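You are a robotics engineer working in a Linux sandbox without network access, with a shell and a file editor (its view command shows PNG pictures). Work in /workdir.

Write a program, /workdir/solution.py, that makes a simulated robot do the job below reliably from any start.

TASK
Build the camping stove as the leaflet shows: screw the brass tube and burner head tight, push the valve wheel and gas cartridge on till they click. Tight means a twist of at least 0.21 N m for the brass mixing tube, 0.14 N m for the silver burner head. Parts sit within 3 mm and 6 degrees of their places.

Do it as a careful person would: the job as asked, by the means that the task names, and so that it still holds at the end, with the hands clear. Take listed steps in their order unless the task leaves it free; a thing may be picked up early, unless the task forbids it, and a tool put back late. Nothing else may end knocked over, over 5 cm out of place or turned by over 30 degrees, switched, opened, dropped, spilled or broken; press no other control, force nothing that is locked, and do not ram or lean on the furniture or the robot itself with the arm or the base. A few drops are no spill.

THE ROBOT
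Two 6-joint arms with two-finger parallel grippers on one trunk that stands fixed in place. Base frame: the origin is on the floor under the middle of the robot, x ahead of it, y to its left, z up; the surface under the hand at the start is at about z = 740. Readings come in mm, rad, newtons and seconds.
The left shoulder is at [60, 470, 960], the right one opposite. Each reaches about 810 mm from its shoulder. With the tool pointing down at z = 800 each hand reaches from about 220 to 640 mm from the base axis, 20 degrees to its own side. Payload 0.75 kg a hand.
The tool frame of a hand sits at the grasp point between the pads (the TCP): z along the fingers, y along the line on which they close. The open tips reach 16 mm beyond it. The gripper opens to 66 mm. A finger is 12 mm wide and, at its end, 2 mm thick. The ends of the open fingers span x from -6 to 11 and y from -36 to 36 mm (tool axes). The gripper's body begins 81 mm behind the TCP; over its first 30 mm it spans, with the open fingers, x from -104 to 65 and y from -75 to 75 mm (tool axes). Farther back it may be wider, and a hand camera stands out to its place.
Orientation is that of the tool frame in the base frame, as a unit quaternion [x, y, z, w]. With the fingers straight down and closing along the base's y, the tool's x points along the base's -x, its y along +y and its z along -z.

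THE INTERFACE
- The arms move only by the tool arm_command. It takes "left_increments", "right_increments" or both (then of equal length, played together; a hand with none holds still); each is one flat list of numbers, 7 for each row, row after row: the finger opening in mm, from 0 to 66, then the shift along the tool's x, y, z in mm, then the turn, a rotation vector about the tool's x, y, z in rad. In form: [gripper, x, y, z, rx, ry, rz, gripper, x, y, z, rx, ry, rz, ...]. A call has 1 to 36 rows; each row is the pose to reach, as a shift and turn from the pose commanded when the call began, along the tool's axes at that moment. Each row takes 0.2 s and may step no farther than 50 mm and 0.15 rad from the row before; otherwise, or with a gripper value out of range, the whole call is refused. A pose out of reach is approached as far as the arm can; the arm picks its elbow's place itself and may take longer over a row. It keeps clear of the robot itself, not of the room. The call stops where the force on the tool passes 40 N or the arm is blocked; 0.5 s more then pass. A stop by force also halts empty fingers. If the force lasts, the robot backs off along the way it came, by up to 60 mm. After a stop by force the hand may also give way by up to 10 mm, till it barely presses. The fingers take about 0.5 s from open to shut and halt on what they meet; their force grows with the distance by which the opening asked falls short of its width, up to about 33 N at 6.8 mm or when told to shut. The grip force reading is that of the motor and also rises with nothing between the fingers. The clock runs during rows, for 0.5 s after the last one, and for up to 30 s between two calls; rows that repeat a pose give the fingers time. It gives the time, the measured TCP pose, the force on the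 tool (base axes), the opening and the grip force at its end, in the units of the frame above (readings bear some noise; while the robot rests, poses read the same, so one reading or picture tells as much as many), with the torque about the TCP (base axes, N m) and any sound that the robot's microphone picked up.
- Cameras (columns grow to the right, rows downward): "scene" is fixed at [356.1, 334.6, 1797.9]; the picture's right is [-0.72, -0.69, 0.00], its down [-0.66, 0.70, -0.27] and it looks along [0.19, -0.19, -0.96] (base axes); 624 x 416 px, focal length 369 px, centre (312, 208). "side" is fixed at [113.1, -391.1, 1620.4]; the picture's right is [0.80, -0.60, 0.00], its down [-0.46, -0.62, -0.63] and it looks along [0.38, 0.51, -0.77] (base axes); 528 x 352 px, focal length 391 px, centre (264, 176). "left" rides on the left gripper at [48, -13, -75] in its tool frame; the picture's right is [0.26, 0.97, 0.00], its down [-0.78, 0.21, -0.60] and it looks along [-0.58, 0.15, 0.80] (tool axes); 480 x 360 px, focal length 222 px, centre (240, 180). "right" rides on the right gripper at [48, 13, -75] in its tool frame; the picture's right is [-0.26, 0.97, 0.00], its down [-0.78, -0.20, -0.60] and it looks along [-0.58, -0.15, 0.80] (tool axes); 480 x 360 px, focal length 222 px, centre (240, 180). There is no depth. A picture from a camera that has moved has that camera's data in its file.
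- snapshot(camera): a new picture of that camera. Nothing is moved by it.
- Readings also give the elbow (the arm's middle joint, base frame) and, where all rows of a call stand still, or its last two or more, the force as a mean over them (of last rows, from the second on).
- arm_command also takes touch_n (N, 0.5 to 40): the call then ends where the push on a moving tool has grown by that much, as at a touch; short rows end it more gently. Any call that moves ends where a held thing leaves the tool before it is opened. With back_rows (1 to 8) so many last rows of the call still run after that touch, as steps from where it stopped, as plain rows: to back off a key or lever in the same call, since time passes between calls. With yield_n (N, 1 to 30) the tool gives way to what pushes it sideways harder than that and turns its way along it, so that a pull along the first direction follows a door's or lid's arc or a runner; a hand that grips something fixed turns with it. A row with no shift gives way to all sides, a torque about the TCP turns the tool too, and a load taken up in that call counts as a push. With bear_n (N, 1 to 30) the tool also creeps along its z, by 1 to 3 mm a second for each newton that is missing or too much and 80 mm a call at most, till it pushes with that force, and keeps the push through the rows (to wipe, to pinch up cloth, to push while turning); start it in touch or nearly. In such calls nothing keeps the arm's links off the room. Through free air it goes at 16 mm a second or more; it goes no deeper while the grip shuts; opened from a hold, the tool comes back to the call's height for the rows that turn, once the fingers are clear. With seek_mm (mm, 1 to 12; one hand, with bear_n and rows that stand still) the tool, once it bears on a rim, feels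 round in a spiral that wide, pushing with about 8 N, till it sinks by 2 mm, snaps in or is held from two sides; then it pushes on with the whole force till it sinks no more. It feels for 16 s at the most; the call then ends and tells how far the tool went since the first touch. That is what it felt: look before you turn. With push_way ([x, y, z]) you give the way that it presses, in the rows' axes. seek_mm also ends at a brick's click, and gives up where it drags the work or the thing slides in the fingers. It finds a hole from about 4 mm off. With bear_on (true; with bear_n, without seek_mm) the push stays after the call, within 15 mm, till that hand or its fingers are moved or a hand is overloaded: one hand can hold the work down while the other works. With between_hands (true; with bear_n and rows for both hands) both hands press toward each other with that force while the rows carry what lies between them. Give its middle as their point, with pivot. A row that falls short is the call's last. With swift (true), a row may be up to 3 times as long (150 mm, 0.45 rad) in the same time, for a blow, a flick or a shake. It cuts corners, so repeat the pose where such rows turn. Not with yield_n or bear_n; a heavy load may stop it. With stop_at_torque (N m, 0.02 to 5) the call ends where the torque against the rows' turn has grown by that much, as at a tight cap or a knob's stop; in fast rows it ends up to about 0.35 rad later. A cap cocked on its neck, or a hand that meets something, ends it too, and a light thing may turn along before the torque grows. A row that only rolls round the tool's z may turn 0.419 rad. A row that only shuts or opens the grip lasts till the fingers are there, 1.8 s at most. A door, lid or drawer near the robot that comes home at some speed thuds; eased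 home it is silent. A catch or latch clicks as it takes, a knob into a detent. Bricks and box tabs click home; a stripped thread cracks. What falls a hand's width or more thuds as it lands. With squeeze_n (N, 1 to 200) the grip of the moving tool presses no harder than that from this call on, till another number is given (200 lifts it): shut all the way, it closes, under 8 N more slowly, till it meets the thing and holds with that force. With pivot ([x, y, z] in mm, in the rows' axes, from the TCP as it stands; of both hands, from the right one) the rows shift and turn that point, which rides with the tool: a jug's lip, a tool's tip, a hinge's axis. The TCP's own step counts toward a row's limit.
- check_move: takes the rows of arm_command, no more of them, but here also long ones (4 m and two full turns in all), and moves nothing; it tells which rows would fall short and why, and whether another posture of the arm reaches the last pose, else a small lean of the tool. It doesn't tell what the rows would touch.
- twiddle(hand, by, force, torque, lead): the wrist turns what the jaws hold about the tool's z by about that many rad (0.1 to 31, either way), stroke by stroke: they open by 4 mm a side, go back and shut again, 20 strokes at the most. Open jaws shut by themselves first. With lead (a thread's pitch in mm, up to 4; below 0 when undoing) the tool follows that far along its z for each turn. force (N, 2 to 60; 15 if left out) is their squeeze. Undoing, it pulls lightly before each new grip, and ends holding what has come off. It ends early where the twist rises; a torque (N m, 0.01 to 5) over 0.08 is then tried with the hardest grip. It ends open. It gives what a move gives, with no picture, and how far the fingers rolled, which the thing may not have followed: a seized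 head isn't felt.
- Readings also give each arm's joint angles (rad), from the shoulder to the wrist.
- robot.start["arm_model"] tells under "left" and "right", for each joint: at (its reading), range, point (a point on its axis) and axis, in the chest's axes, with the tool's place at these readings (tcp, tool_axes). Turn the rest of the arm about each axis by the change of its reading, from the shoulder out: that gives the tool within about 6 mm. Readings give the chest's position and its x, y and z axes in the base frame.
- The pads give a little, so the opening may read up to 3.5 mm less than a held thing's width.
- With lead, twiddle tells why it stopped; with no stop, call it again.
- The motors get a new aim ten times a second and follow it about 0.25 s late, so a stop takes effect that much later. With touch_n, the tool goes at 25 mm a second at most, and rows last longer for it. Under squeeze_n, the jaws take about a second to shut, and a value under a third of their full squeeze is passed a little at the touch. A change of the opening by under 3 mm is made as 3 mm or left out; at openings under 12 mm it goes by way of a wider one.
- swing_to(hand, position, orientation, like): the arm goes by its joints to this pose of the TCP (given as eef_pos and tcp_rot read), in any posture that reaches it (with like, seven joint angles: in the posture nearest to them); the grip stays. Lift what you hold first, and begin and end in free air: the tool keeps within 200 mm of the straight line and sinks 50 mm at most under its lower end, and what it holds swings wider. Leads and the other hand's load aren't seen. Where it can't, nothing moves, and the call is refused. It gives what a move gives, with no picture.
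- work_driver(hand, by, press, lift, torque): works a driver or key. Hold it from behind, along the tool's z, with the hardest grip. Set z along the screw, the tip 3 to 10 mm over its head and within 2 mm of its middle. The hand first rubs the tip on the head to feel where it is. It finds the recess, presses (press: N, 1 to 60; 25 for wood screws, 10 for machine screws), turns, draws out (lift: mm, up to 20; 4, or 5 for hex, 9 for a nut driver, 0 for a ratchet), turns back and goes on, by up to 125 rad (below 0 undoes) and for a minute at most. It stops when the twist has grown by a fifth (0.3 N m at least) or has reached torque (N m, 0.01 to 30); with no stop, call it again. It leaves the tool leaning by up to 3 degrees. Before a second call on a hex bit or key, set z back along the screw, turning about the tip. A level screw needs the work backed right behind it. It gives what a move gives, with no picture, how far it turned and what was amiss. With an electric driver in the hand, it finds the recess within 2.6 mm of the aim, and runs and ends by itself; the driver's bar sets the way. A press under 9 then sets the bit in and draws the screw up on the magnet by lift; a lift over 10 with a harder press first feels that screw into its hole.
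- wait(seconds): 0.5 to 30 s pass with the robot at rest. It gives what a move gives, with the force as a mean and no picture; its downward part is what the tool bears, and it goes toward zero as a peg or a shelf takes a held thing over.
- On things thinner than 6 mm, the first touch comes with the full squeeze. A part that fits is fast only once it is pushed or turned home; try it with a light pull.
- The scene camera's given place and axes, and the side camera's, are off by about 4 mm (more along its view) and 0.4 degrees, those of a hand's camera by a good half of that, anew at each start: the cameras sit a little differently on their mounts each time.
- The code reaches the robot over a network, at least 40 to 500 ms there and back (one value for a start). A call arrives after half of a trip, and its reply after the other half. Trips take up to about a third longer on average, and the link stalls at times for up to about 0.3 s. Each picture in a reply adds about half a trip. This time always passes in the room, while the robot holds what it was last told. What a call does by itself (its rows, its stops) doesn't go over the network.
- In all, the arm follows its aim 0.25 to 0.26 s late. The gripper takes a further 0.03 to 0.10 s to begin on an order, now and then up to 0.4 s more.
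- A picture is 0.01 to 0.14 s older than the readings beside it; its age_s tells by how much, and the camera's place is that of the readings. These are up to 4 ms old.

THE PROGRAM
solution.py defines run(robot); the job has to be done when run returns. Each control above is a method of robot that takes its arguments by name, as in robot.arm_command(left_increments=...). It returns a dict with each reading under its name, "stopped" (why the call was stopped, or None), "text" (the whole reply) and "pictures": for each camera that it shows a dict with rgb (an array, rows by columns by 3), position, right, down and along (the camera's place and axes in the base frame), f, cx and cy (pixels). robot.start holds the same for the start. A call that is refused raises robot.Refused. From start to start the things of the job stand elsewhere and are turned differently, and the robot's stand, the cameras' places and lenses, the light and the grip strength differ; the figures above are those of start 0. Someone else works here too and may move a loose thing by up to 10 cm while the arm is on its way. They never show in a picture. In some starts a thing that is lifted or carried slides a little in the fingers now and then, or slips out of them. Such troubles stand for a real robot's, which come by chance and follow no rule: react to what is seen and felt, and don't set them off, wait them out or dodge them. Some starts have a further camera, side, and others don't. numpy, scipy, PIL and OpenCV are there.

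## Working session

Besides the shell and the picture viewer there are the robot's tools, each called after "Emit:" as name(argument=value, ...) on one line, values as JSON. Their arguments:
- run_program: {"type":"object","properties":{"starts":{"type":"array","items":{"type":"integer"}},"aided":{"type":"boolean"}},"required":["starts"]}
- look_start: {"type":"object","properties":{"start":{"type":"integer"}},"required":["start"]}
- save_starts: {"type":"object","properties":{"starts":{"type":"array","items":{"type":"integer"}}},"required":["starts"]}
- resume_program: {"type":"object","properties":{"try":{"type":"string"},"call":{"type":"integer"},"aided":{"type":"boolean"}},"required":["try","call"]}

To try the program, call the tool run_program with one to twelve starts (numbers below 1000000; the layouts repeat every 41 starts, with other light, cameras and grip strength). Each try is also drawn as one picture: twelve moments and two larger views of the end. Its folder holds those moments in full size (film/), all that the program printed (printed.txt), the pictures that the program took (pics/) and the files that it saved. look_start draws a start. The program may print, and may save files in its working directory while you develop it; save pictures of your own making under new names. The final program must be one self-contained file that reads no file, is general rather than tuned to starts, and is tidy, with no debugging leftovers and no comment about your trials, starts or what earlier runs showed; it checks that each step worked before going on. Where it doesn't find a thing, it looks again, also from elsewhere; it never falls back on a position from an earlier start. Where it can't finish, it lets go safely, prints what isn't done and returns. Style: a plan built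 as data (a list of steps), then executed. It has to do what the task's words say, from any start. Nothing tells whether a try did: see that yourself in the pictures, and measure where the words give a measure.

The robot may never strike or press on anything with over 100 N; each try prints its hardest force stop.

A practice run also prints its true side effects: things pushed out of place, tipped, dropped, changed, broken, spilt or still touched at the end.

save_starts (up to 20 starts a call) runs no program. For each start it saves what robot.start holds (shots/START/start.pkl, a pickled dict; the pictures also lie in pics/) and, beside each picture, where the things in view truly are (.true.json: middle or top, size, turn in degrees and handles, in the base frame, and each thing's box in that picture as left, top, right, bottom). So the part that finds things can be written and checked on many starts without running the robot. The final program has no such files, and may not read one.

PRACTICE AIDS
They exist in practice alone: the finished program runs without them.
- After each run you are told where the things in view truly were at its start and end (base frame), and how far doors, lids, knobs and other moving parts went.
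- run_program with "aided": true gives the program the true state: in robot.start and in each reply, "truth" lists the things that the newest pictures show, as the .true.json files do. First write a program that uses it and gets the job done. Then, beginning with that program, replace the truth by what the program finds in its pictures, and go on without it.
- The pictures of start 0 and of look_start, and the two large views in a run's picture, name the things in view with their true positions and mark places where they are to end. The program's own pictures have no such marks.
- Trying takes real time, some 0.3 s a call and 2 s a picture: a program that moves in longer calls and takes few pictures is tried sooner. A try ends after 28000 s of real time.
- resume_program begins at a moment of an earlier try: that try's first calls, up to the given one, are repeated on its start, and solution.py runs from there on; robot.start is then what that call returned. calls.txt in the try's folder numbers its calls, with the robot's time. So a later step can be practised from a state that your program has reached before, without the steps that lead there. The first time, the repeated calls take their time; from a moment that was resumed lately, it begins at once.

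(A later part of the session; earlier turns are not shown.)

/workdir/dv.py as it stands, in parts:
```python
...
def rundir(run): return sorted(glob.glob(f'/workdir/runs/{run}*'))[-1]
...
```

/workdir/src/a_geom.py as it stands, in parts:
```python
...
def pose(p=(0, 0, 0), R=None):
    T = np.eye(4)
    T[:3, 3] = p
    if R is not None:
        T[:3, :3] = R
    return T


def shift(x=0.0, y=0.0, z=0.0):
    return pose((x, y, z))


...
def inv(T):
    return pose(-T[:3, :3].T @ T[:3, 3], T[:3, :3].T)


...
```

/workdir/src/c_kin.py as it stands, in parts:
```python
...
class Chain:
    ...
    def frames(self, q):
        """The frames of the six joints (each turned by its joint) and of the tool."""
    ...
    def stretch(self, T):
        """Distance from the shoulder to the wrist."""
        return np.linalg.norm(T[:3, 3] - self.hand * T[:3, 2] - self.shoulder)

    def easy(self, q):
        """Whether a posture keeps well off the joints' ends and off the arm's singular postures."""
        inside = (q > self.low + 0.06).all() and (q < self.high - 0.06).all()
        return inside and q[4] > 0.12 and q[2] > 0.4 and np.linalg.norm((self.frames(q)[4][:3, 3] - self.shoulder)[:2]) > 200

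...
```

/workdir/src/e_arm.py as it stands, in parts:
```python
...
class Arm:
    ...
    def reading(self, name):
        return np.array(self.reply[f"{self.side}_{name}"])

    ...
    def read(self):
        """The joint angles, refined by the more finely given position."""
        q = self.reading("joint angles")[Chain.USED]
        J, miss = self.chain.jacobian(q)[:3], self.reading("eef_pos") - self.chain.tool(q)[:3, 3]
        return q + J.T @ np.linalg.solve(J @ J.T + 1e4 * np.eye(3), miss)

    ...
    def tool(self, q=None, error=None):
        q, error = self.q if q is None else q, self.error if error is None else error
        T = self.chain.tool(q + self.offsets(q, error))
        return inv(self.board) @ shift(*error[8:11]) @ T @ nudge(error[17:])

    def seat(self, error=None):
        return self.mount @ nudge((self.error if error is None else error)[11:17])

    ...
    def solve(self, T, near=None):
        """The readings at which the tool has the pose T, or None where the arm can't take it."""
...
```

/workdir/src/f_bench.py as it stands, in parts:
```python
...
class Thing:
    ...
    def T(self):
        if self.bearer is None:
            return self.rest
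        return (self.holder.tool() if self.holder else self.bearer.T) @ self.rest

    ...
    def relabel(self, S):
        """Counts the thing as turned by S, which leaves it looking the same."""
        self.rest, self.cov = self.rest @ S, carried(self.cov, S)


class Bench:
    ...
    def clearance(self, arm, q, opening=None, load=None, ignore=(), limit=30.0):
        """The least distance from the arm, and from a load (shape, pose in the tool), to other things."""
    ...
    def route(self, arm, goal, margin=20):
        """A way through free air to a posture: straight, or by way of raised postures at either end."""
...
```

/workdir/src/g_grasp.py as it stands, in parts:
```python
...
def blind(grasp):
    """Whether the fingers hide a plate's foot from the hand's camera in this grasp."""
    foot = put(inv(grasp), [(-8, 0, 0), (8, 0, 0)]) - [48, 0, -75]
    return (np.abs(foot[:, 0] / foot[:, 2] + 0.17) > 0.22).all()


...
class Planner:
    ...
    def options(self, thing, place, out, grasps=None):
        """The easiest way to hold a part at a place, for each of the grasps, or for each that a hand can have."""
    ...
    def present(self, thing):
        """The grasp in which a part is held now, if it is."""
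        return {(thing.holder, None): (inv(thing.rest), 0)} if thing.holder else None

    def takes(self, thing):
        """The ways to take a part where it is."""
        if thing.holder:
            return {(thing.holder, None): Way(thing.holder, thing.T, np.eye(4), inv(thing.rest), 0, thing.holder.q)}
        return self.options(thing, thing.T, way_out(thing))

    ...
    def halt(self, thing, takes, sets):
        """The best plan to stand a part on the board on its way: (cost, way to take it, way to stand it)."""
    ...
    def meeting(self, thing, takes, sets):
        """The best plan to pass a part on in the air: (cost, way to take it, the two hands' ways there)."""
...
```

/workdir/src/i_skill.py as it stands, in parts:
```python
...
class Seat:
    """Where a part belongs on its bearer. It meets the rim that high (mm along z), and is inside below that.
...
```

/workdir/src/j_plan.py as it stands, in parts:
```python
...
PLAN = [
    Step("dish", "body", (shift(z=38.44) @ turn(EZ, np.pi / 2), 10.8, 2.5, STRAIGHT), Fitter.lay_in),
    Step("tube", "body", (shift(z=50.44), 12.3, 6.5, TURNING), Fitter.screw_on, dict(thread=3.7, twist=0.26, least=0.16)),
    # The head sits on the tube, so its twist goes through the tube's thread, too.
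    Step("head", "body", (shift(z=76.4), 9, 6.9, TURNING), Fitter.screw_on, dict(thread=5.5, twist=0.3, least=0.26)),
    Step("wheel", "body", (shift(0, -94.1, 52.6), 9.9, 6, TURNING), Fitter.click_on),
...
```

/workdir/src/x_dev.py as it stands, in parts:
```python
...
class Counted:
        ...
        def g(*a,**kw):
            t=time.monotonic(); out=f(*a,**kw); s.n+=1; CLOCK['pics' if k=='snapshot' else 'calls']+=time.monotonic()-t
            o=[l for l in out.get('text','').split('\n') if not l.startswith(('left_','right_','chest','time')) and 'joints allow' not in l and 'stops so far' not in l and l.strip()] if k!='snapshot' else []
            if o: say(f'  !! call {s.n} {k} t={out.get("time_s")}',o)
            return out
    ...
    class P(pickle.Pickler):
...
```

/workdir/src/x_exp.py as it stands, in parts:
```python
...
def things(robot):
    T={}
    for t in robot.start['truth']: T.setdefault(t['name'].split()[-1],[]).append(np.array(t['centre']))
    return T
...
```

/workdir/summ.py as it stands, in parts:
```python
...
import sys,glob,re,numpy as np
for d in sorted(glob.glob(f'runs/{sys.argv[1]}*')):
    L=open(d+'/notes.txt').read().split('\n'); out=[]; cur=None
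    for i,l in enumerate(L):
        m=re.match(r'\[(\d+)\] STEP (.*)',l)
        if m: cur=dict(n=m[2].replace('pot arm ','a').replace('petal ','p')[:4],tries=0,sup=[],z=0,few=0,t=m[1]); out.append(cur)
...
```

View /workdir/v/a.png

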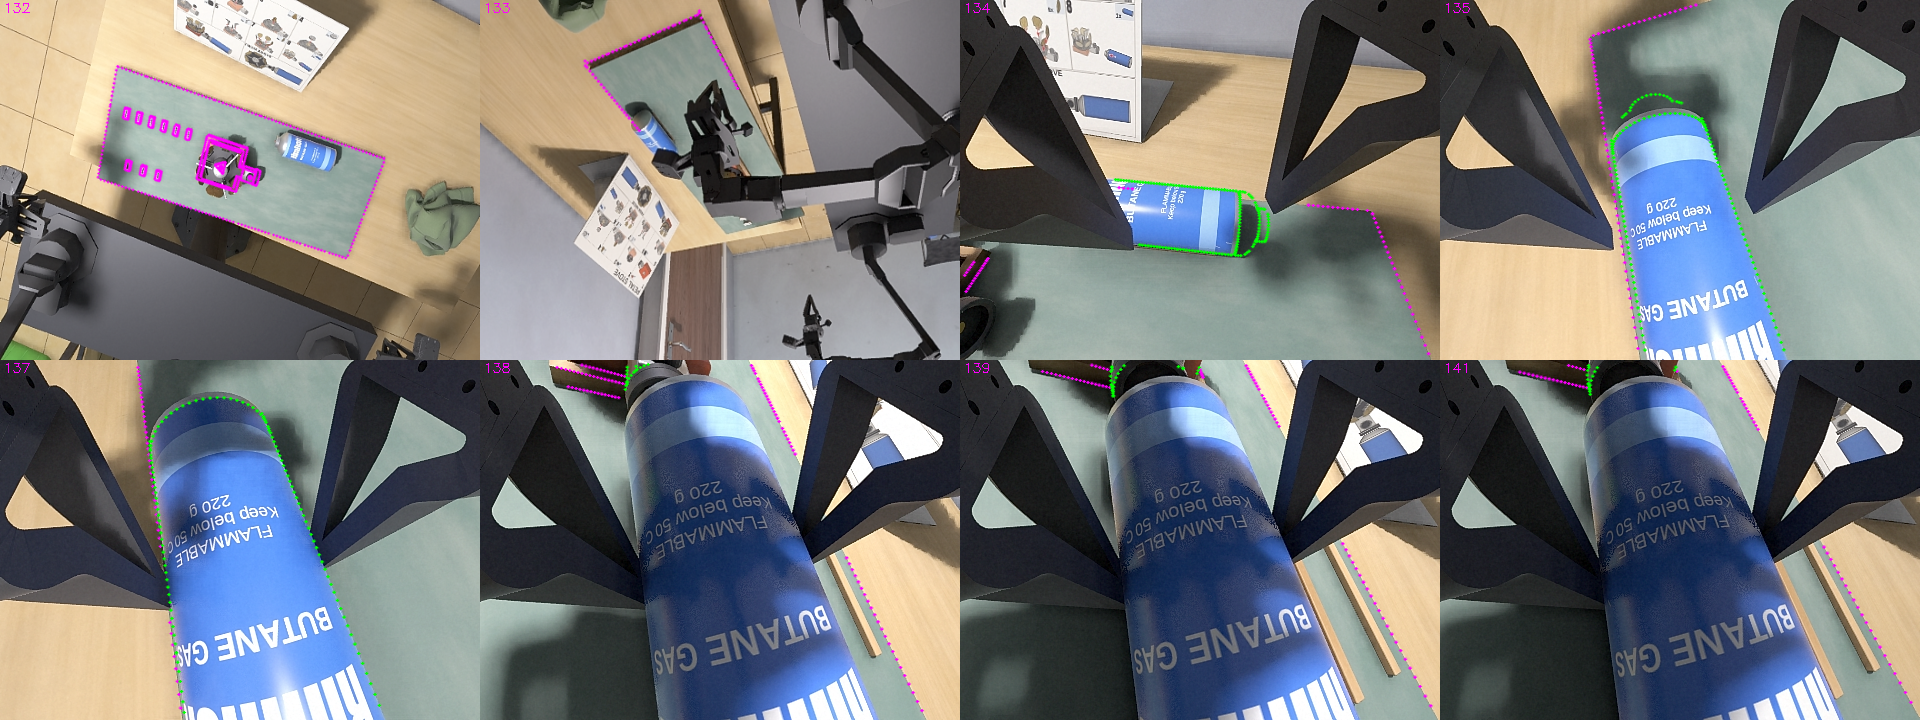

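```bash
cd /workdir && grep -H "heard" runs/032*/notes.txt | cut -c1-100; for s in 42; do echo == $s; awk '/STEP cartridge/{f=1} f{print}' runs/032_start$s/notes.txt | grep -v "CHECKP\| look \| far " | head -30 | cut -c1-150; done; tail -22 runs/032_start66/calls.txt | cut -c1-140 | head -14
```

```text
runs/032_start42/notes.txt:  !! call 604 arm_command t=1444.1 ['heard: snap']
runs/032_start43/notes.txt:  !! call 516 arm_command t=1237.2 ['heard: snap']
runs/032_start43/notes.txt:  !! call 833 arm_command t=1953.3 ['heard: snap']
runs/032_start44/notes.txt:  !! call 440 arm_command t=996.4 ['heard: snap']
runs/032_start48/notes.txt:  !! call 467 arm_command t=1205.0 ['heard: snap']
runs/032_start48/notes.txt:  !! call 756 arm_command t=1887.6 ['heard: snap']
runs/032_start49/notes.txt:  !! call 581 arm_command t=1315.6 ['heard: snap']
runs/032_start50/notes.txt:  !! call 604 arm_command t=1266.2 ['heard: snap']
runs/032_start50/notes.txt:  !! call 879 arm_command t=1836.1 ['heard: snap']
runs/032_start51/notes.txt:  !! call 513 arm_command t=1315.3 ['heard: snap']
runs/032_start53/notes.txt:  !! call 447 arm_command t=1012.2 ['heard: snap']
runs/032_start53/notes.txt:  !! call 694 arm_command t=1500.9 ['heard: snap']
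runs/032_start56/notes.txt:  !! call 410 arm_command t=1036.8 ['heard: snap']
runs/032_start56/notes.txt:  !! call 660 arm_command t=1590.8 ['heard: snap']
runs/032_start66/notes.txt:  !! call 452 arm_command t=1153.3 ['heard: snap']
runs/032_start66/notes.txt:  !! call 717 arm_command t=1797.7 ['heard: snap']
runs/032_start80/notes.txt:  !! call 579 arm_command t=1414.8 ['heard: snap']
== 42
[1900] STEP cartridge
  - board n895 sup0.64 z0.5 [ 0.04  0.09  0.13 -0.   -0.   -0.02] #156
  - board n635 sup0.67 z0.3 [ 0.49  0.1   0.    0.   -0.   -0.11] #157
[1910] spots cartridge [ 260.   -348.      0.99] [ 124.   -190.      0.89] [ 106.   -290.      0.89] [ 132.   -182.      0.77]
  r cartridge n211 sup0.32 z0.8 [-0.98  0.08 -0.21 -0.06  0.25  0.  ] #158
  r cartridge n197 sup0.37 z0.7 [-0.56  0.07 -0.7  -0.03 -0.18 -0.  ] #158
  r cartridge n187 sup0.25 z0.9 [-0.44  0.12 -1.01 -0.04  0.69  0.  ] #158
  r cartridge n157 sup0.32 z0.9 [-1.23  0.07 -0.03  0.01  0.23 -0.  ] #158
  l cartridge n183 sup0.75 z1.3 [-0.83  0.28 -0.45 -0.13 -0.03 -0.  ] #159
  l cartridge n167 sup0.50 z1.4 [ 0.21  0.27  1.19 -0.13  0.4   0.  ] #159
  l cartridge n155 sup0.49 z3.8 [ 5.23 -0.11 -1.36 -0.12 -3.41 -0.  ] #159
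  l cartridge n183 sup0.74 z5.3 [ 6.19  0.54  3.34 -0.05 -4.66 -0.  ] #159
[1946] direct 6.45 stretch 522.29 tilt 60.0
  r cartridge n154 sup0.73 z0.8 [ 0.31  0.22  0.96 -0.05  0.26 -0.  ] #160
  r cartridge n155 sup0.73 z0.5 [ 0.3  -0.17 -0.45 -0.03 -0.19 -0.  ] #161
  r cartridge n153 sup0.80 z0.7 [ 0.69 -0.05 -0.34 -0.06 -0.15  0.  ] #162
[1991] pick right cartridge gap 65.0 off [ 1.09 -1.57 -0.55 -0.18 -0.22 -0.12]
  !! call 840 arm_command t=1998.4 ['stopped in row 5 (right hand): the force on the tool passed its limit at 40 N (the readings are from after the st
[1998] TROUBLE the right hand was stopped: stopped in row 5 (right hand): the force on the tool passed its limit at 40 N (the readings are from after 
[2001] STEP cartridge
[2001] direct 0.3 stretch 521.66 tilt 59.78
  !! call 843 arm_command t=2010.1 ['stopped in row 4 (right hand): the force on the tool passed its limit at 40 N (the readings are from after the st
[2010] TROUBLE the right hand was stopped: stopped in row 4 (right hand): the force on the tool passed its limit at 40 N (the readings are from after 
[2013] STEP cartridge
[2013] direct 0.3 stretch 521.64 tilt 59.78
  !! call 846 arm_command t=2022.3 ['stopped in row 4 (right hand): the force on the tool passed its limit at 40 N (the readings are from after the st
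[2022] TROUBLE the right hand was stopped: stopped in row 4 (right hand): the force on the tool passed its limit at 40 N (the readings are from after 
[2025] STEP cartridge
[2025] direct 0.3 stretch 521.63 tilt 59.78
  !! call 849 arm_command t=2034.3 ['stopped in row 4 (right hand): the force on the tool passed its limit at 40 N (the readings are from after the st
709 1783.4 s snapshot
710 1786.0 s arm_command
711 1787.4 s arm_command
712 1788.7 s arm_command
713 1790.0 s arm_command
714 1792.1 s arm_command
715 1794.0 s arm_command
716 1795.9 s arm_command
717 1797.7 s arm_command
718 1799.0 s arm_command
719 1800.6 s arm_command
720 1802.8 s arm_command
721 1809.6 s arm_command
722 1816.6 s arm_command
```

View /workdir/runs/032_start66/film.png

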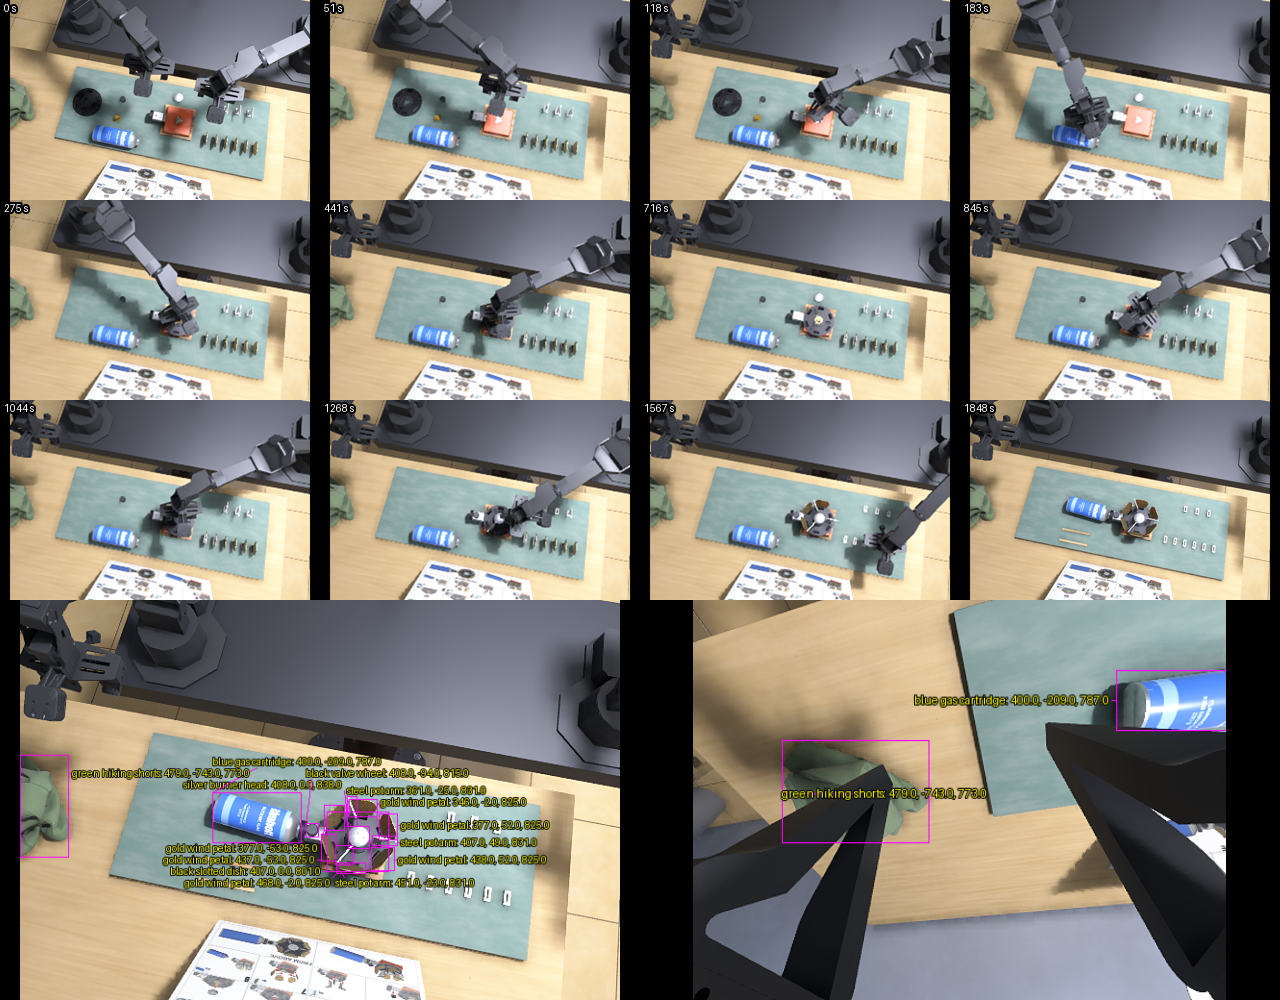

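```bash
cd /workdir && cat >> dv.py <<'E'
def load_ck(run,name):
    ids={k:v for k,v in globals().items() if isinstance(v,(Shape,type))}; ids['ROBOT']=None
    class U(pickle.Unpickler):
        def persistent_load(s,k): return ids[k]
    return U(open(f'{rundir(run)}/ck_{name}.pkl','rb')).load()[0]
def NOTE(*a): pass
E
ls runs/032_start42/ck_cart*; python - <<'E'
exec(open('dv.py').read())
for nm in ('cartridge+','cartridge++'):
    W=load_ck('032_start42',nm); a=W.bench.right; t=W.things['cartridge']; seat=Seat(W.things['body'],*PLAN[-1].seat)
    print(nm,'q',a.q,'stretch',a.chain.stretch(a.chain.tool(a.q)),'can',t.T[:3,3],t.T[:3,2],'F',a.reading('wrist_force'),'lag',a.lag.T*1e3,'clear',W.bench.clearance(a,a.q,load=(t.shape,t.rest)))
    way=list(W.planner.options(t,seat.T,seat.out,W.planner.present(t)).values())[0]; t.relabel(inv(way.turn))
    q=a.solve(pose(seat.lift)@seat.T@shift(z=24)@inv(t.rest),way.q); print('goal',q,[np.round(x,2) for x in W.bench.route(a,q)])
for run in ('032_start51','032_start80','032_start49'):
    W=load_ck(run,'potarm3'); t=W.things['pot arm 3']; st=PLAN[6]; seat=Seat(W.things['dish'],*st.seat); P=W.planner
    sets=P.options(t,seat.T,seat.out)
    for w in sets.values(): w.cost+=2.5*blind(w.grasp)
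    c,first,ws=P.meeting(t,P.takes(t),sets); a=first.arm; q=a.solve(first.T@first.grasp@shift(z=-45),first.q)
    print(run,c,'first',first.q,first.cost,'tool',(first.T@first.grasp)[:3,2],'hover',q,'now',a.q,'easy',a.chain.easy(q),'clear',W.bench.clearance(a,q),'elbow',a.chain.frames(q)[2][:3,3],'wrist',a.chain.frames(q)[4][:3,3])
    print('   sets',sorted([(round(w.cost,1),w.arm.side[0],k[1],int(np.degrees(np.arccos(-(w.T@w.grasp)[2,2])))) for k,w in sets.items()])[:12])
E
```

```text
runs/032_start42/ck_cartridge++++.pkl
runs/032_start42/ck_cartridge+++.pkl
runs/032_start42/ck_cartridge++.pkl
runs/032_start42/ck_cartridge+.pkl
runs/032_start42/ck_cartridge.pkl
cartridge+ q [ 0.56  1.06  0.77  0.37  0.78 -1.46] stretch 580.6619304120994 can [  79.09 -142.27   38.53] [ 0.04 -1.    0.05] F [ 12.1   7.5 -14.2] lag [[ 7.99 -2.89  2.09 -5.02 -0.79  4.22]
 [-0.93  9.6   4.46  0.78  3.3   0.7 ]] clear 3.295469084865047
goal [ 0.63  0.77  1.34  0.55  0.52 -1.56] [array([ 0.41,  0.4 ,  1.01,  0.39,  1.54, -1.46]), array([ 0.55,  0.72,  1.32,  0.3 ,  0.37, -1.21]), array([ 0.63,  0.77,  1.34,  0.55,  0.52, -1.56])]
cartridge++ q [ 0.58  1.04  0.8   0.34  0.87 -1.43] stretch 578.5182954115705 can [  53.91 -142.59   31.93] [ 0.07 -0.99  0.09] F [  7.7   5.  -11.9] lag [[ 7.99 -2.89  2.09 -5.02 -0.79  4.22]
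 [-0.93  9.6   4.46  0.78  3.3   0.7 ]] clear 1.9734889054735412
goal [ 0.63  0.77  1.34  0.55  0.52 -1.56] [array([ 0.42,  0.37,  1.04,  0.36,  1.62, -1.43]), array([ 0.55,  0.72,  1.32,  0.3 ,  0.37, -1.21]), array([ 0.63,  0.77,  1.34,  0.55,  0.52, -1.56])]
032_start51 3.9122730665986087 first [ 0.99  0.52  2.59 -2.05  0.99 -0.03] 2.765015000654997 tool [ 0.87 -0.   -0.5 ] hover [ 1.16  0.41  2.67 -1.86  0.98 -0.06] now [0.75 0.74 0.99 0.2  1.25 2.3 ] easy False clear 13.91453200993917 elbow [ 129.28  310.59 1211.61] wrist [136.65 293.62 912.16]
   sets [(np.float64(0.1), 'r', 4, 9), (np.float64(0.1), 'r', 8, 19), (np.float64(0.3), 'r', 12, 29), (np.float64(0.3), 'r', 18, 9), (np.float64(0.4), 'r', 22, 19), (np.float64(0.5), 'r', 3, 9), (np.float64(0.5), 'r', 30, 29), (np.float64(0.6), 'r', 26, 39), (np.float64(0.8), 'r', 17, 9), (np.float64(0.8), 'r', 38, 39), (np.float64(0.9), 'r', 44, 9), (np.float64(0.9), 'r', 56, 19)]
032_start80 3.8582166266483062 first [ 0.84  0.54  2.52 -2.23  1.01 -0.07] 2.9160058629495076 tool [ 0.87 -0.   -0.5 ] hover [ 0.98  0.42  2.61 -2.07  1.01 -0.1 ] now [ 0.63  0.8   0.93  0.21  1.25 -0.92] easy True clear 13.910344541991341 elbow [ 158.48  323.04 1209.54] wrist [176.52 296.13 911.36]
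   sets [(np.float64(0.3), 'r', 12, 30), (np.float64(0.4), 'r', 26, 40), (np.float64(0.5), 'r', 30, 30), (np.float64(0.7), 'r', 38, 40), (np.float64(0.8), 'r', 8, 20), (np.float64(1.1), 'r', 22, 20), (np.float64(1.1), 'r', 60, 30), (np.float64(1.2), 'r', 68, 40), (np.float64(1.4), 'r', 34, 50), (np.float64(1.5), 'r', 56, 20), (np.float64(1.6), 'r', 48, 50), (np.float64(2.2), 'r', 52, 60)]
032_start49 3.9986738583957604 first [ 1.12  0.54  2.47 -1.84  1.03 -0.13] 2.593725348463879 tool [ 0.87 -0.   -0.5 ] hover [ 1.28  0.44  2.53 -1.65  1.05 -0.19] now [ 0.74  0.76  0.99  0.25  1.21 -0.8 ] easy True clear 13.904897602775241 elbow [ 111.68  296.06 1206.24] wrist [126.51 246.13 910.82]
   sets [(np.float64(0.0), 'r', 4, 10), (np.float64(0.1), 'r', 8, 20), (np.float64(0.2), 'r', 12, 30), (np.float64(0.3), 'r', 18, 10), (np.float64(0.4), 'r', 22, 20), (np.float64(0.5), 'r', 30, 30), (np.float64(0.7), 'r', 1, 0), (np.float64(0.8), 'r', 44, 10), (np.float64(0.9), 'r', 56, 20), (np.float64(1.0), 'r', 3, 10), (np.float64(1.0), 'r', 15, 0), (np.float64(1.0), 'r', 26, 40)]
```

```bash
cd /workdir && cat > ins.py <<'E'
"""python ins.py RUN : insertion tries per step"""
import sys,glob,re,numpy as np
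rows=[]
for d in sorted(glob.glob(f'runs/{sys.argv[1]}*')):
    out=[]; cur=None
    for l in open(d+'/notes.txt'):
        m=re.match(r'\[(\d+)\] STEP (.*)',l)
        if m:
            n=m[2].replace('pot arm ','a').replace('petal ','p')[:2]
            if not cur or cur['n']!=n: cur=dict(n=n,tries=0,st=0,tilt=0,F=[]); out.append(cur)
        m=re.match(r'\[\d+\] direct \S+ stretch (\S+) tilt (\S+)',l)
        if m: cur['st'],cur['tilt']=float(m[1]),float(m[2])
        if re.match(r'\[\d+\]\s+try',l): cur['tries']+=1
        m=re.match(r'\[\d+\]\s+toward .*\[(.*?)\]$',l)
        if m and not cur['tries']: cur['F'].append(np.linalg.norm(np.array(m[1].split(),float)))
    rows+=[(c['st'],max(c['F'])) for c in out if c['F']]
    print(d.split('start')[-1],' '.join(f"{c['n']}:{c['tries']}"+(f"({c['st']:.0f},{c['tilt']:.0f})" if c['tries']>2 else '') for c in out if c['n']!='re'))
if len(sys.argv)>2:
    R=np.array(rows)
    for a,b in zip((300,500,540,560,570,580,585,590),(500,540,560,570,580,585,590,610)):
        f=R[(R[:,0]>=a)&(R[:,0]<b),1]
        if len(f): print(a,b,len(f),'mean %.0f max %.0f'%(f.mean(),f.max()))
E
python ins.py 032 F; python - <<'E'
exec(open('/workdir/dv.py').read())
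W=load_ck('032_start42','cartridge'); t=W.things['cartridge']; seat=Seat(W.things['body'],*PLAN[-1].seat); P=W.planner
takes=P.takes(t); sets=P.options(t,seat.T,seat.out)
f=lambda o:sorted([(round(float(w.cost),1),w.arm.side[0],k[1],int(np.degrees(np.arccos(-(w.T@w.grasp)[2,2]))),int(w.arm.chain.stretch(w.arm.chain.tool(w.q)))) for k,w in o.items()])[:10]
print(f(takes)); print(f(sets)); c,a,b=P.halt(t,takes,sets); print(c)
E
```

```text
42 di:1 tu:1 he:2 wh:1 a1:1 a2:1 a3:1 p1:1 p2:1 p3:1 p4:1 p5:1 p6:1 ca:0
43 di:1 tu:1 he:1 wh:1 a1:1 a2:2 a3:1 p1:1 p2:1 p3:1 p4:1 p5:1 p6:1 ca:5(481,60)
44 di:1 tu:1 he:1 wh:1 a1:1 a2:1 a3:1 p1:1 p2:2 p3:1 p4:2 p5:1 p6:1 ca:5(510,99)
48 di:1 tu:1 he:1 wh:1 a1:1 a2:1 a3:2 p1:1 p2:1 p3:1 p4:1 p5:1 p6:1 ca:1
49 di:1 tu:1 he:1 wh:1 a1:1 a2:1 a3:0
50 di:1 tu:1 he:1 wh:1 a1:1 a2:1 a3:1 p1:1 p2:1 p3:1 p4:1 p5:1 p6:1 ca:1
51 di:1 tu:1 he:1 wh:1 a1:1 a2:1 a3:0
53 di:1 tu:1 he:1 wh:1 a1:1 a2:1 a3:1 p1:1 p2:1 p3:1 p4:1 p5:1 p6:1 ca:1
56 di:1 tu:1 he:1 wh:1 a1:1 a2:1 a3:1 p1:1 p2:1 p3:1 p4:1 p5:1 p6:1 ca:1
58 di:1 a1:1 a2:1 p2:1 p3:1 p4:2 p6:1
66 di:1 tu:1 he:1 wh:1 a1:1 a2:1 a3:1 p1:1 p2:1 p3:1 p4:1 p5:1 p6:1 ca:1
80 di:1 tu:1 he:1 wh:1 a1:1 a2:1 a3:0
300 500 43 mean 10 max 17
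500 540 29 mean 13 max 25
540 560 32 mean 16 max 26
560 570 16 mean 19 max 29
570 580 6 mean 19 max 30
580 585 6 mean 25 max 32
585 590 3 mean 30 max 32
590 610 1 mean 5 max 5
[(4.2, 'r', 56, 41, 582), (4.5, 'r', 78, 41, 573), (5.1, 'r', 47, 41, 583), (5.3, 'r', 66, 52, 581), (5.3, 'r', 76, 33, 588), (5.4, 'r', 74, 41, 575), (5.7, 'r', 82, 52, 574), (5.8, 'r', 69, 33, 589), (6.4, 'r', 62, 52, 582), (6.6, 'r', 80, 52, 575)]
[(0.8, 'r', 3, 35, 539), (0.9, 'r', 1, 25, 563), (0.9, 'r', 6, 25, 550), (1.0, 'r', 8, 35, 528), (1.1, 'r', 13, 33, 536), (1.3, 'r', 20, 33, 523), (1.4, 'r', 15, 35, 536), (1.5, 'r', 10, 48, 527), (1.5, 'r', 23, 33, 534), (1.6, 'r', 25, 35, 525)]
7.914142691712379
```

```bash
cd /workdir && grep -E "RESULT|soft|push 5|seated" runs/032_start58/notes.txt | cut -c1-130 | sed -E 's/ +/ /g' | head -52; python - <<'E'
import re,glob,numpy as np
for d in sorted(glob.glob('/workdir/runs/032*')):
    t=open(d+'/notes.txt').read()
    if 'STEP review' not in t: continue
    R={}
    for m in re.finditer(r'seated (p[\w ]+\d) \[(.*?)\] \[(.*?)\] (\S+)',t[t.index('STEP review'):]):
        R.setdefault(m[1],[]).append((np.array(m[2].split(),float),np.array(m[3].split(),float),float(m[4])))
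    print(d[-2:],' | '.join(k[0]+k[-1]+' '+','.join(f'{g[4]:.1f}' for g,s,u in v) for k,v in R.items()))
E
```

```text
[248] push 5 -> [ 0.14 0.16 0.18 0.24 0.08 -0.1 ] [ 4.9 -5.2 5.9]
[253] seated dish [ 0.01 0.02 -0.01 0.03 -0.1 -0.01] [0.09 0.13] 0.72
[291] push 5 -> [-0.36 -0.38 1.52 -0.42 -0.04 0.04] [ 0.6 -0.3 5.3]
[296] RESULT pot arm 1 7 0
[296] seated pot arm 1 [-0.05 0.22 -0.01 0.29 -0.77 0.08] [0.65 0.65] 0.76
[337] push 5 -> [-0.64 1.15 1.94 0.3 0.12 0.15] [-3.9 2.6 5.2]
[338] soft 2.7 4.8 [-0.67 1.92 1.48 0.46 0.09 0.28]
[340] soft 2.7 5.4
[345] RESULT pot arm 2 7 1
[345] seated pot arm 2 [-0.09 -0.27 -0.23 1.99 0.18 -0.55] [0.7 0.72] 0.32
[393] push 5 -> [ 0.15 0.13 1.34 -0.23 0.09 0.04] [ 6. -8.4 7.1]
[398] RESULT petal 2 7 0
[398] seated petal 2 [-0.1 0. -0.08 5.21 1.65 -0.1 ] [0.65 0.8 ] 0.79
[442] push 5 -> [ 0.43 0.03 -0.12 0.05 -0.27 0.23] [-2.3 2.4 4.3]
[443] soft 0.9 27.4 [ 0.44 0.04 -0.13 0.05 -0.26 0.24]
[445] soft 1.0 27.7
[451] RESULT petal 3 -7 1
[451] seated petal 3 [ 0.06 0.28 0.03 5.04 -1. 0.39] [0.67 1. ] 0.83
[507] push 5 -> [ 0.05 0.6 2.19 0.16 -0.09 0.09] [ 5.1 -1. 12.5]
[512] RESULT petal 4 -7 0
[512] seated petal 4 [ 0.01 0.55 -0.2 5.75 -2.14 -0.44] [0.63 0.76] 0.83
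[546] push 5 -> [-1.2 0.18 3.3 0.21 -0.12 0.35] [0.6 1.7 9. ]
[548] soft 0.9 28.4 [-1.39 0.31 3.31 0.29 -0.08 0.42]
[550] soft 1.9 4.8
[555] RESULT petal 6 4 1
[555] seated petal 6 [ 0.19 0.48 -0.23 5.62 0.51 0.19] [0.62 0.74] 0.84
[561] seated pot arm 1 [-0.11 0.36 0.22 0.68 -0.92 -0.12] [0.63 0.69] 0.78
[561] seated pot arm 2 [-0.34 -0.39 0.47 -0.69 -1.14 0.27] [0.67 0.54] 0.68
[561] seated petal 2 [ 0.08 0.39 0.09 5.36 -1.4 0.2 ] [0.62 1. ] 0.83
[561] seated petal 3 [-0.03 0.48 -0.01 5.27 0.14 0.09] [0.66 0.91] 0.79
[561] seated petal 4 [ 0.22 0.43 -0.12 4.92 -1.64 -0.31] [0.45 0.69] 0.73
[561] seated petal 6 [-0.12 0.43 -0.36 4.21 0.64 0.05] [0.4 0.72] 0.85
[568] seated pot arm 1 [ 0.03 0.57 -0. 0.53 -1.15 0.08] [0.68 0.8 ] 0.71
[568] seated pot arm 2 [ 0. -0.33 0.07 -0.33 -0.97 -0.26] [0.68 0.81] 0.65
[568] seated petal 2 [-0.14 0.64 -0.25 5.66 -0.4 -0. ] [0.56 0.7 ] 0.76
[568] seated petal 3 [-0.08 0.58 -0.26 5.31 0.02 -0.1 ] [0.56 0.87] 0.82
[568] seated petal 4 [-0.12 0.42 -0.08 5.17 -1.25 -0.26] [0.53 0.85] 0.75
[568] seated petal 6 [-0.18 0.41 -0.21 4.96 0.69 -0.39] [0.48 0.69] 0.76
[576] seated pot arm 1 [-0.09 0.28 -0.4 0.28 -0.28 0.22] [0.64 0.74] 0.67
[576] seated pot arm 2 [-0.04 0.3 -0.1 0.45 -0.3 0.44] [0.66 0.57] 0.7
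[576] seated petal 2 [-0.14 0.61 -0.08 5.84 0.42 0.23] [0.39 1. ] 0.8
[576] seated petal 3 [-0.1 0.56 -0.02 5.51 0.18 -0.01] [0.46 0.65] 0.78
[576] seated petal 4 [ 0.1 0.58 -0.05 5.41 -1.24 -0.4 ] [0.67 1.25] 0.83
[576] seated petal 6 [-0.06 0.44 0. 5.3 1.03 0.02] [0.56 0.96] 0.72
43 p1 4.7,-1.5,4.9 | p2 5.1,5.8,4.5 | p3 0.1,0.1,0.2 | p1 -1.5,0.3,0.2 | p2 0.1,0.0,0.0 | p3 0.3,0.2,-0.3 | p4 0.3,0.3,-0.2 | p5 0.2,0.5,0.4 | p6 0.1,0.6,0.5
48 p1 -0.5,-1.0,-1.0 | p2 -0.5,-0.3,-3.2 | p3 0.3,-0.5,-0.3 | p1 -0.5,0.2,-0.2 | p2 -0.1,0.4,0.3 | p3 1.4,0.9,0.7 | p4 -0.1,0.3,-0.1 | p5 0.1,0.3,0.9 | p6 -0.3,0.3,0.6
50 p1 -0.4,-1.0,-0.8 | p2 -0.2,-0.3,3.4 | p3 0.2,-0.1,-0.4 | p1 -0.9,-0.2,-0.6 | p2 0.1,-0.6,-0.3 | p3 -0.9,-0.8,-0.8 | p4 0.2,-0.3,-0.2 | p5 0.2,-0.0,0.3 | p6 -0.5,-0.4,-0.7
53 p1 -0.4,-0.3,0.1 | p2 -0.1,-0.7,0.1 | p3 -0.5,-0.2,-0.2 | p1 -2.5,-1.9,-2.2 | p2 -0.1,-0.6,-0.2 | p3 -0.0,1.8,-1.2 | p4 0.5,0.6,-0.0 | p5 0.4,-0.9,0.3 | p6 0.6,0.4,1.2
56 p1 -1.1,-0.8,-1.1 | p2 0.3,-0.3,-0.2 | p3 -0.0,-0.1,0.2 | p1 -0.6,-0.1,-0.1 | p2 -0.5,-0.6,-0.3 | p3 -0.6,-0.2,-0.6 | p4 1.2,0.2,0.7 | p5 0.3,-0.4,0.2 | p6 0.3,-0.2,0.1
58 p1 -0.9,-1.1,-0.3 | p2 -1.1,-1.0,-0.3 | p2 -1.4,-0.4,0.4 | p3 0.1,0.0,0.2 | p4 -1.6,-1.2,-1.2 | p6 0.6,0.7,1.0
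66 p1 -1.0,-1.0,-0.0 | p2 -0.6,-0.5,-1.3 | p3 4.5,4.3,4.9 | p1 -0.3,-0.3,-0.1 | p2 0.1,-0.5,-0.1 | p3 4.8,4.9,5.0 | p4 0.6,0.5,0.3 | p5 -3.5,-3.5,-3.5 | p6 0.1,-0.3,0.6
```

```bash
cd /workdir; ls; wc -l src/*.py; cat mk.sh
```

```text
ba.py
ba_body.py
ba_dish.py
ba_finger.py
ba_plate.py
dev.py
dv.py
ed.py
ins.py
mk.sh
mk2.sh
mock.py
mont.py
old
ortho.py
pics
runs
shots
solution.py
src
start0
summ.py
t.py
t10.py
t11.py
t12.py
t13.py
t14.py
t15.py
t16.py
t17.py
t18.py
t19.py
t2.py
t3.py
t4.py
t5.py
t6.py
t7.py
t8.py
t9.py
v
vf.py
   222 src/a_geom.py
   168 src/b_vis.py
    73 src/c_kin.py
   122 src/d_things.py
     1 src/e14.py
    45 src/e15.py
    17 src/e16.py
   245 src/e_arm.py
    41 src/explib.py
   222 src/f_bench.py
   235 src/g_grasp.py
   178 src/h_find.py
   359 src/i_skill.py
   172 src/j_plan.py
    55 src/x_dev.py
    49 src/x_exp.py
  2204 total
#!/bin/bash
cd /workdir; cat src/a_geom.py src/b_vis.py src/c_kin.py src/d_things.py src/e_arm.py src/f_bench.py $(ls src/[g-k]_*.py 2>/dev/null) src/x_dev.py src/$1.py > solution.py; python -c "exec(open('solution.py').read())"
```

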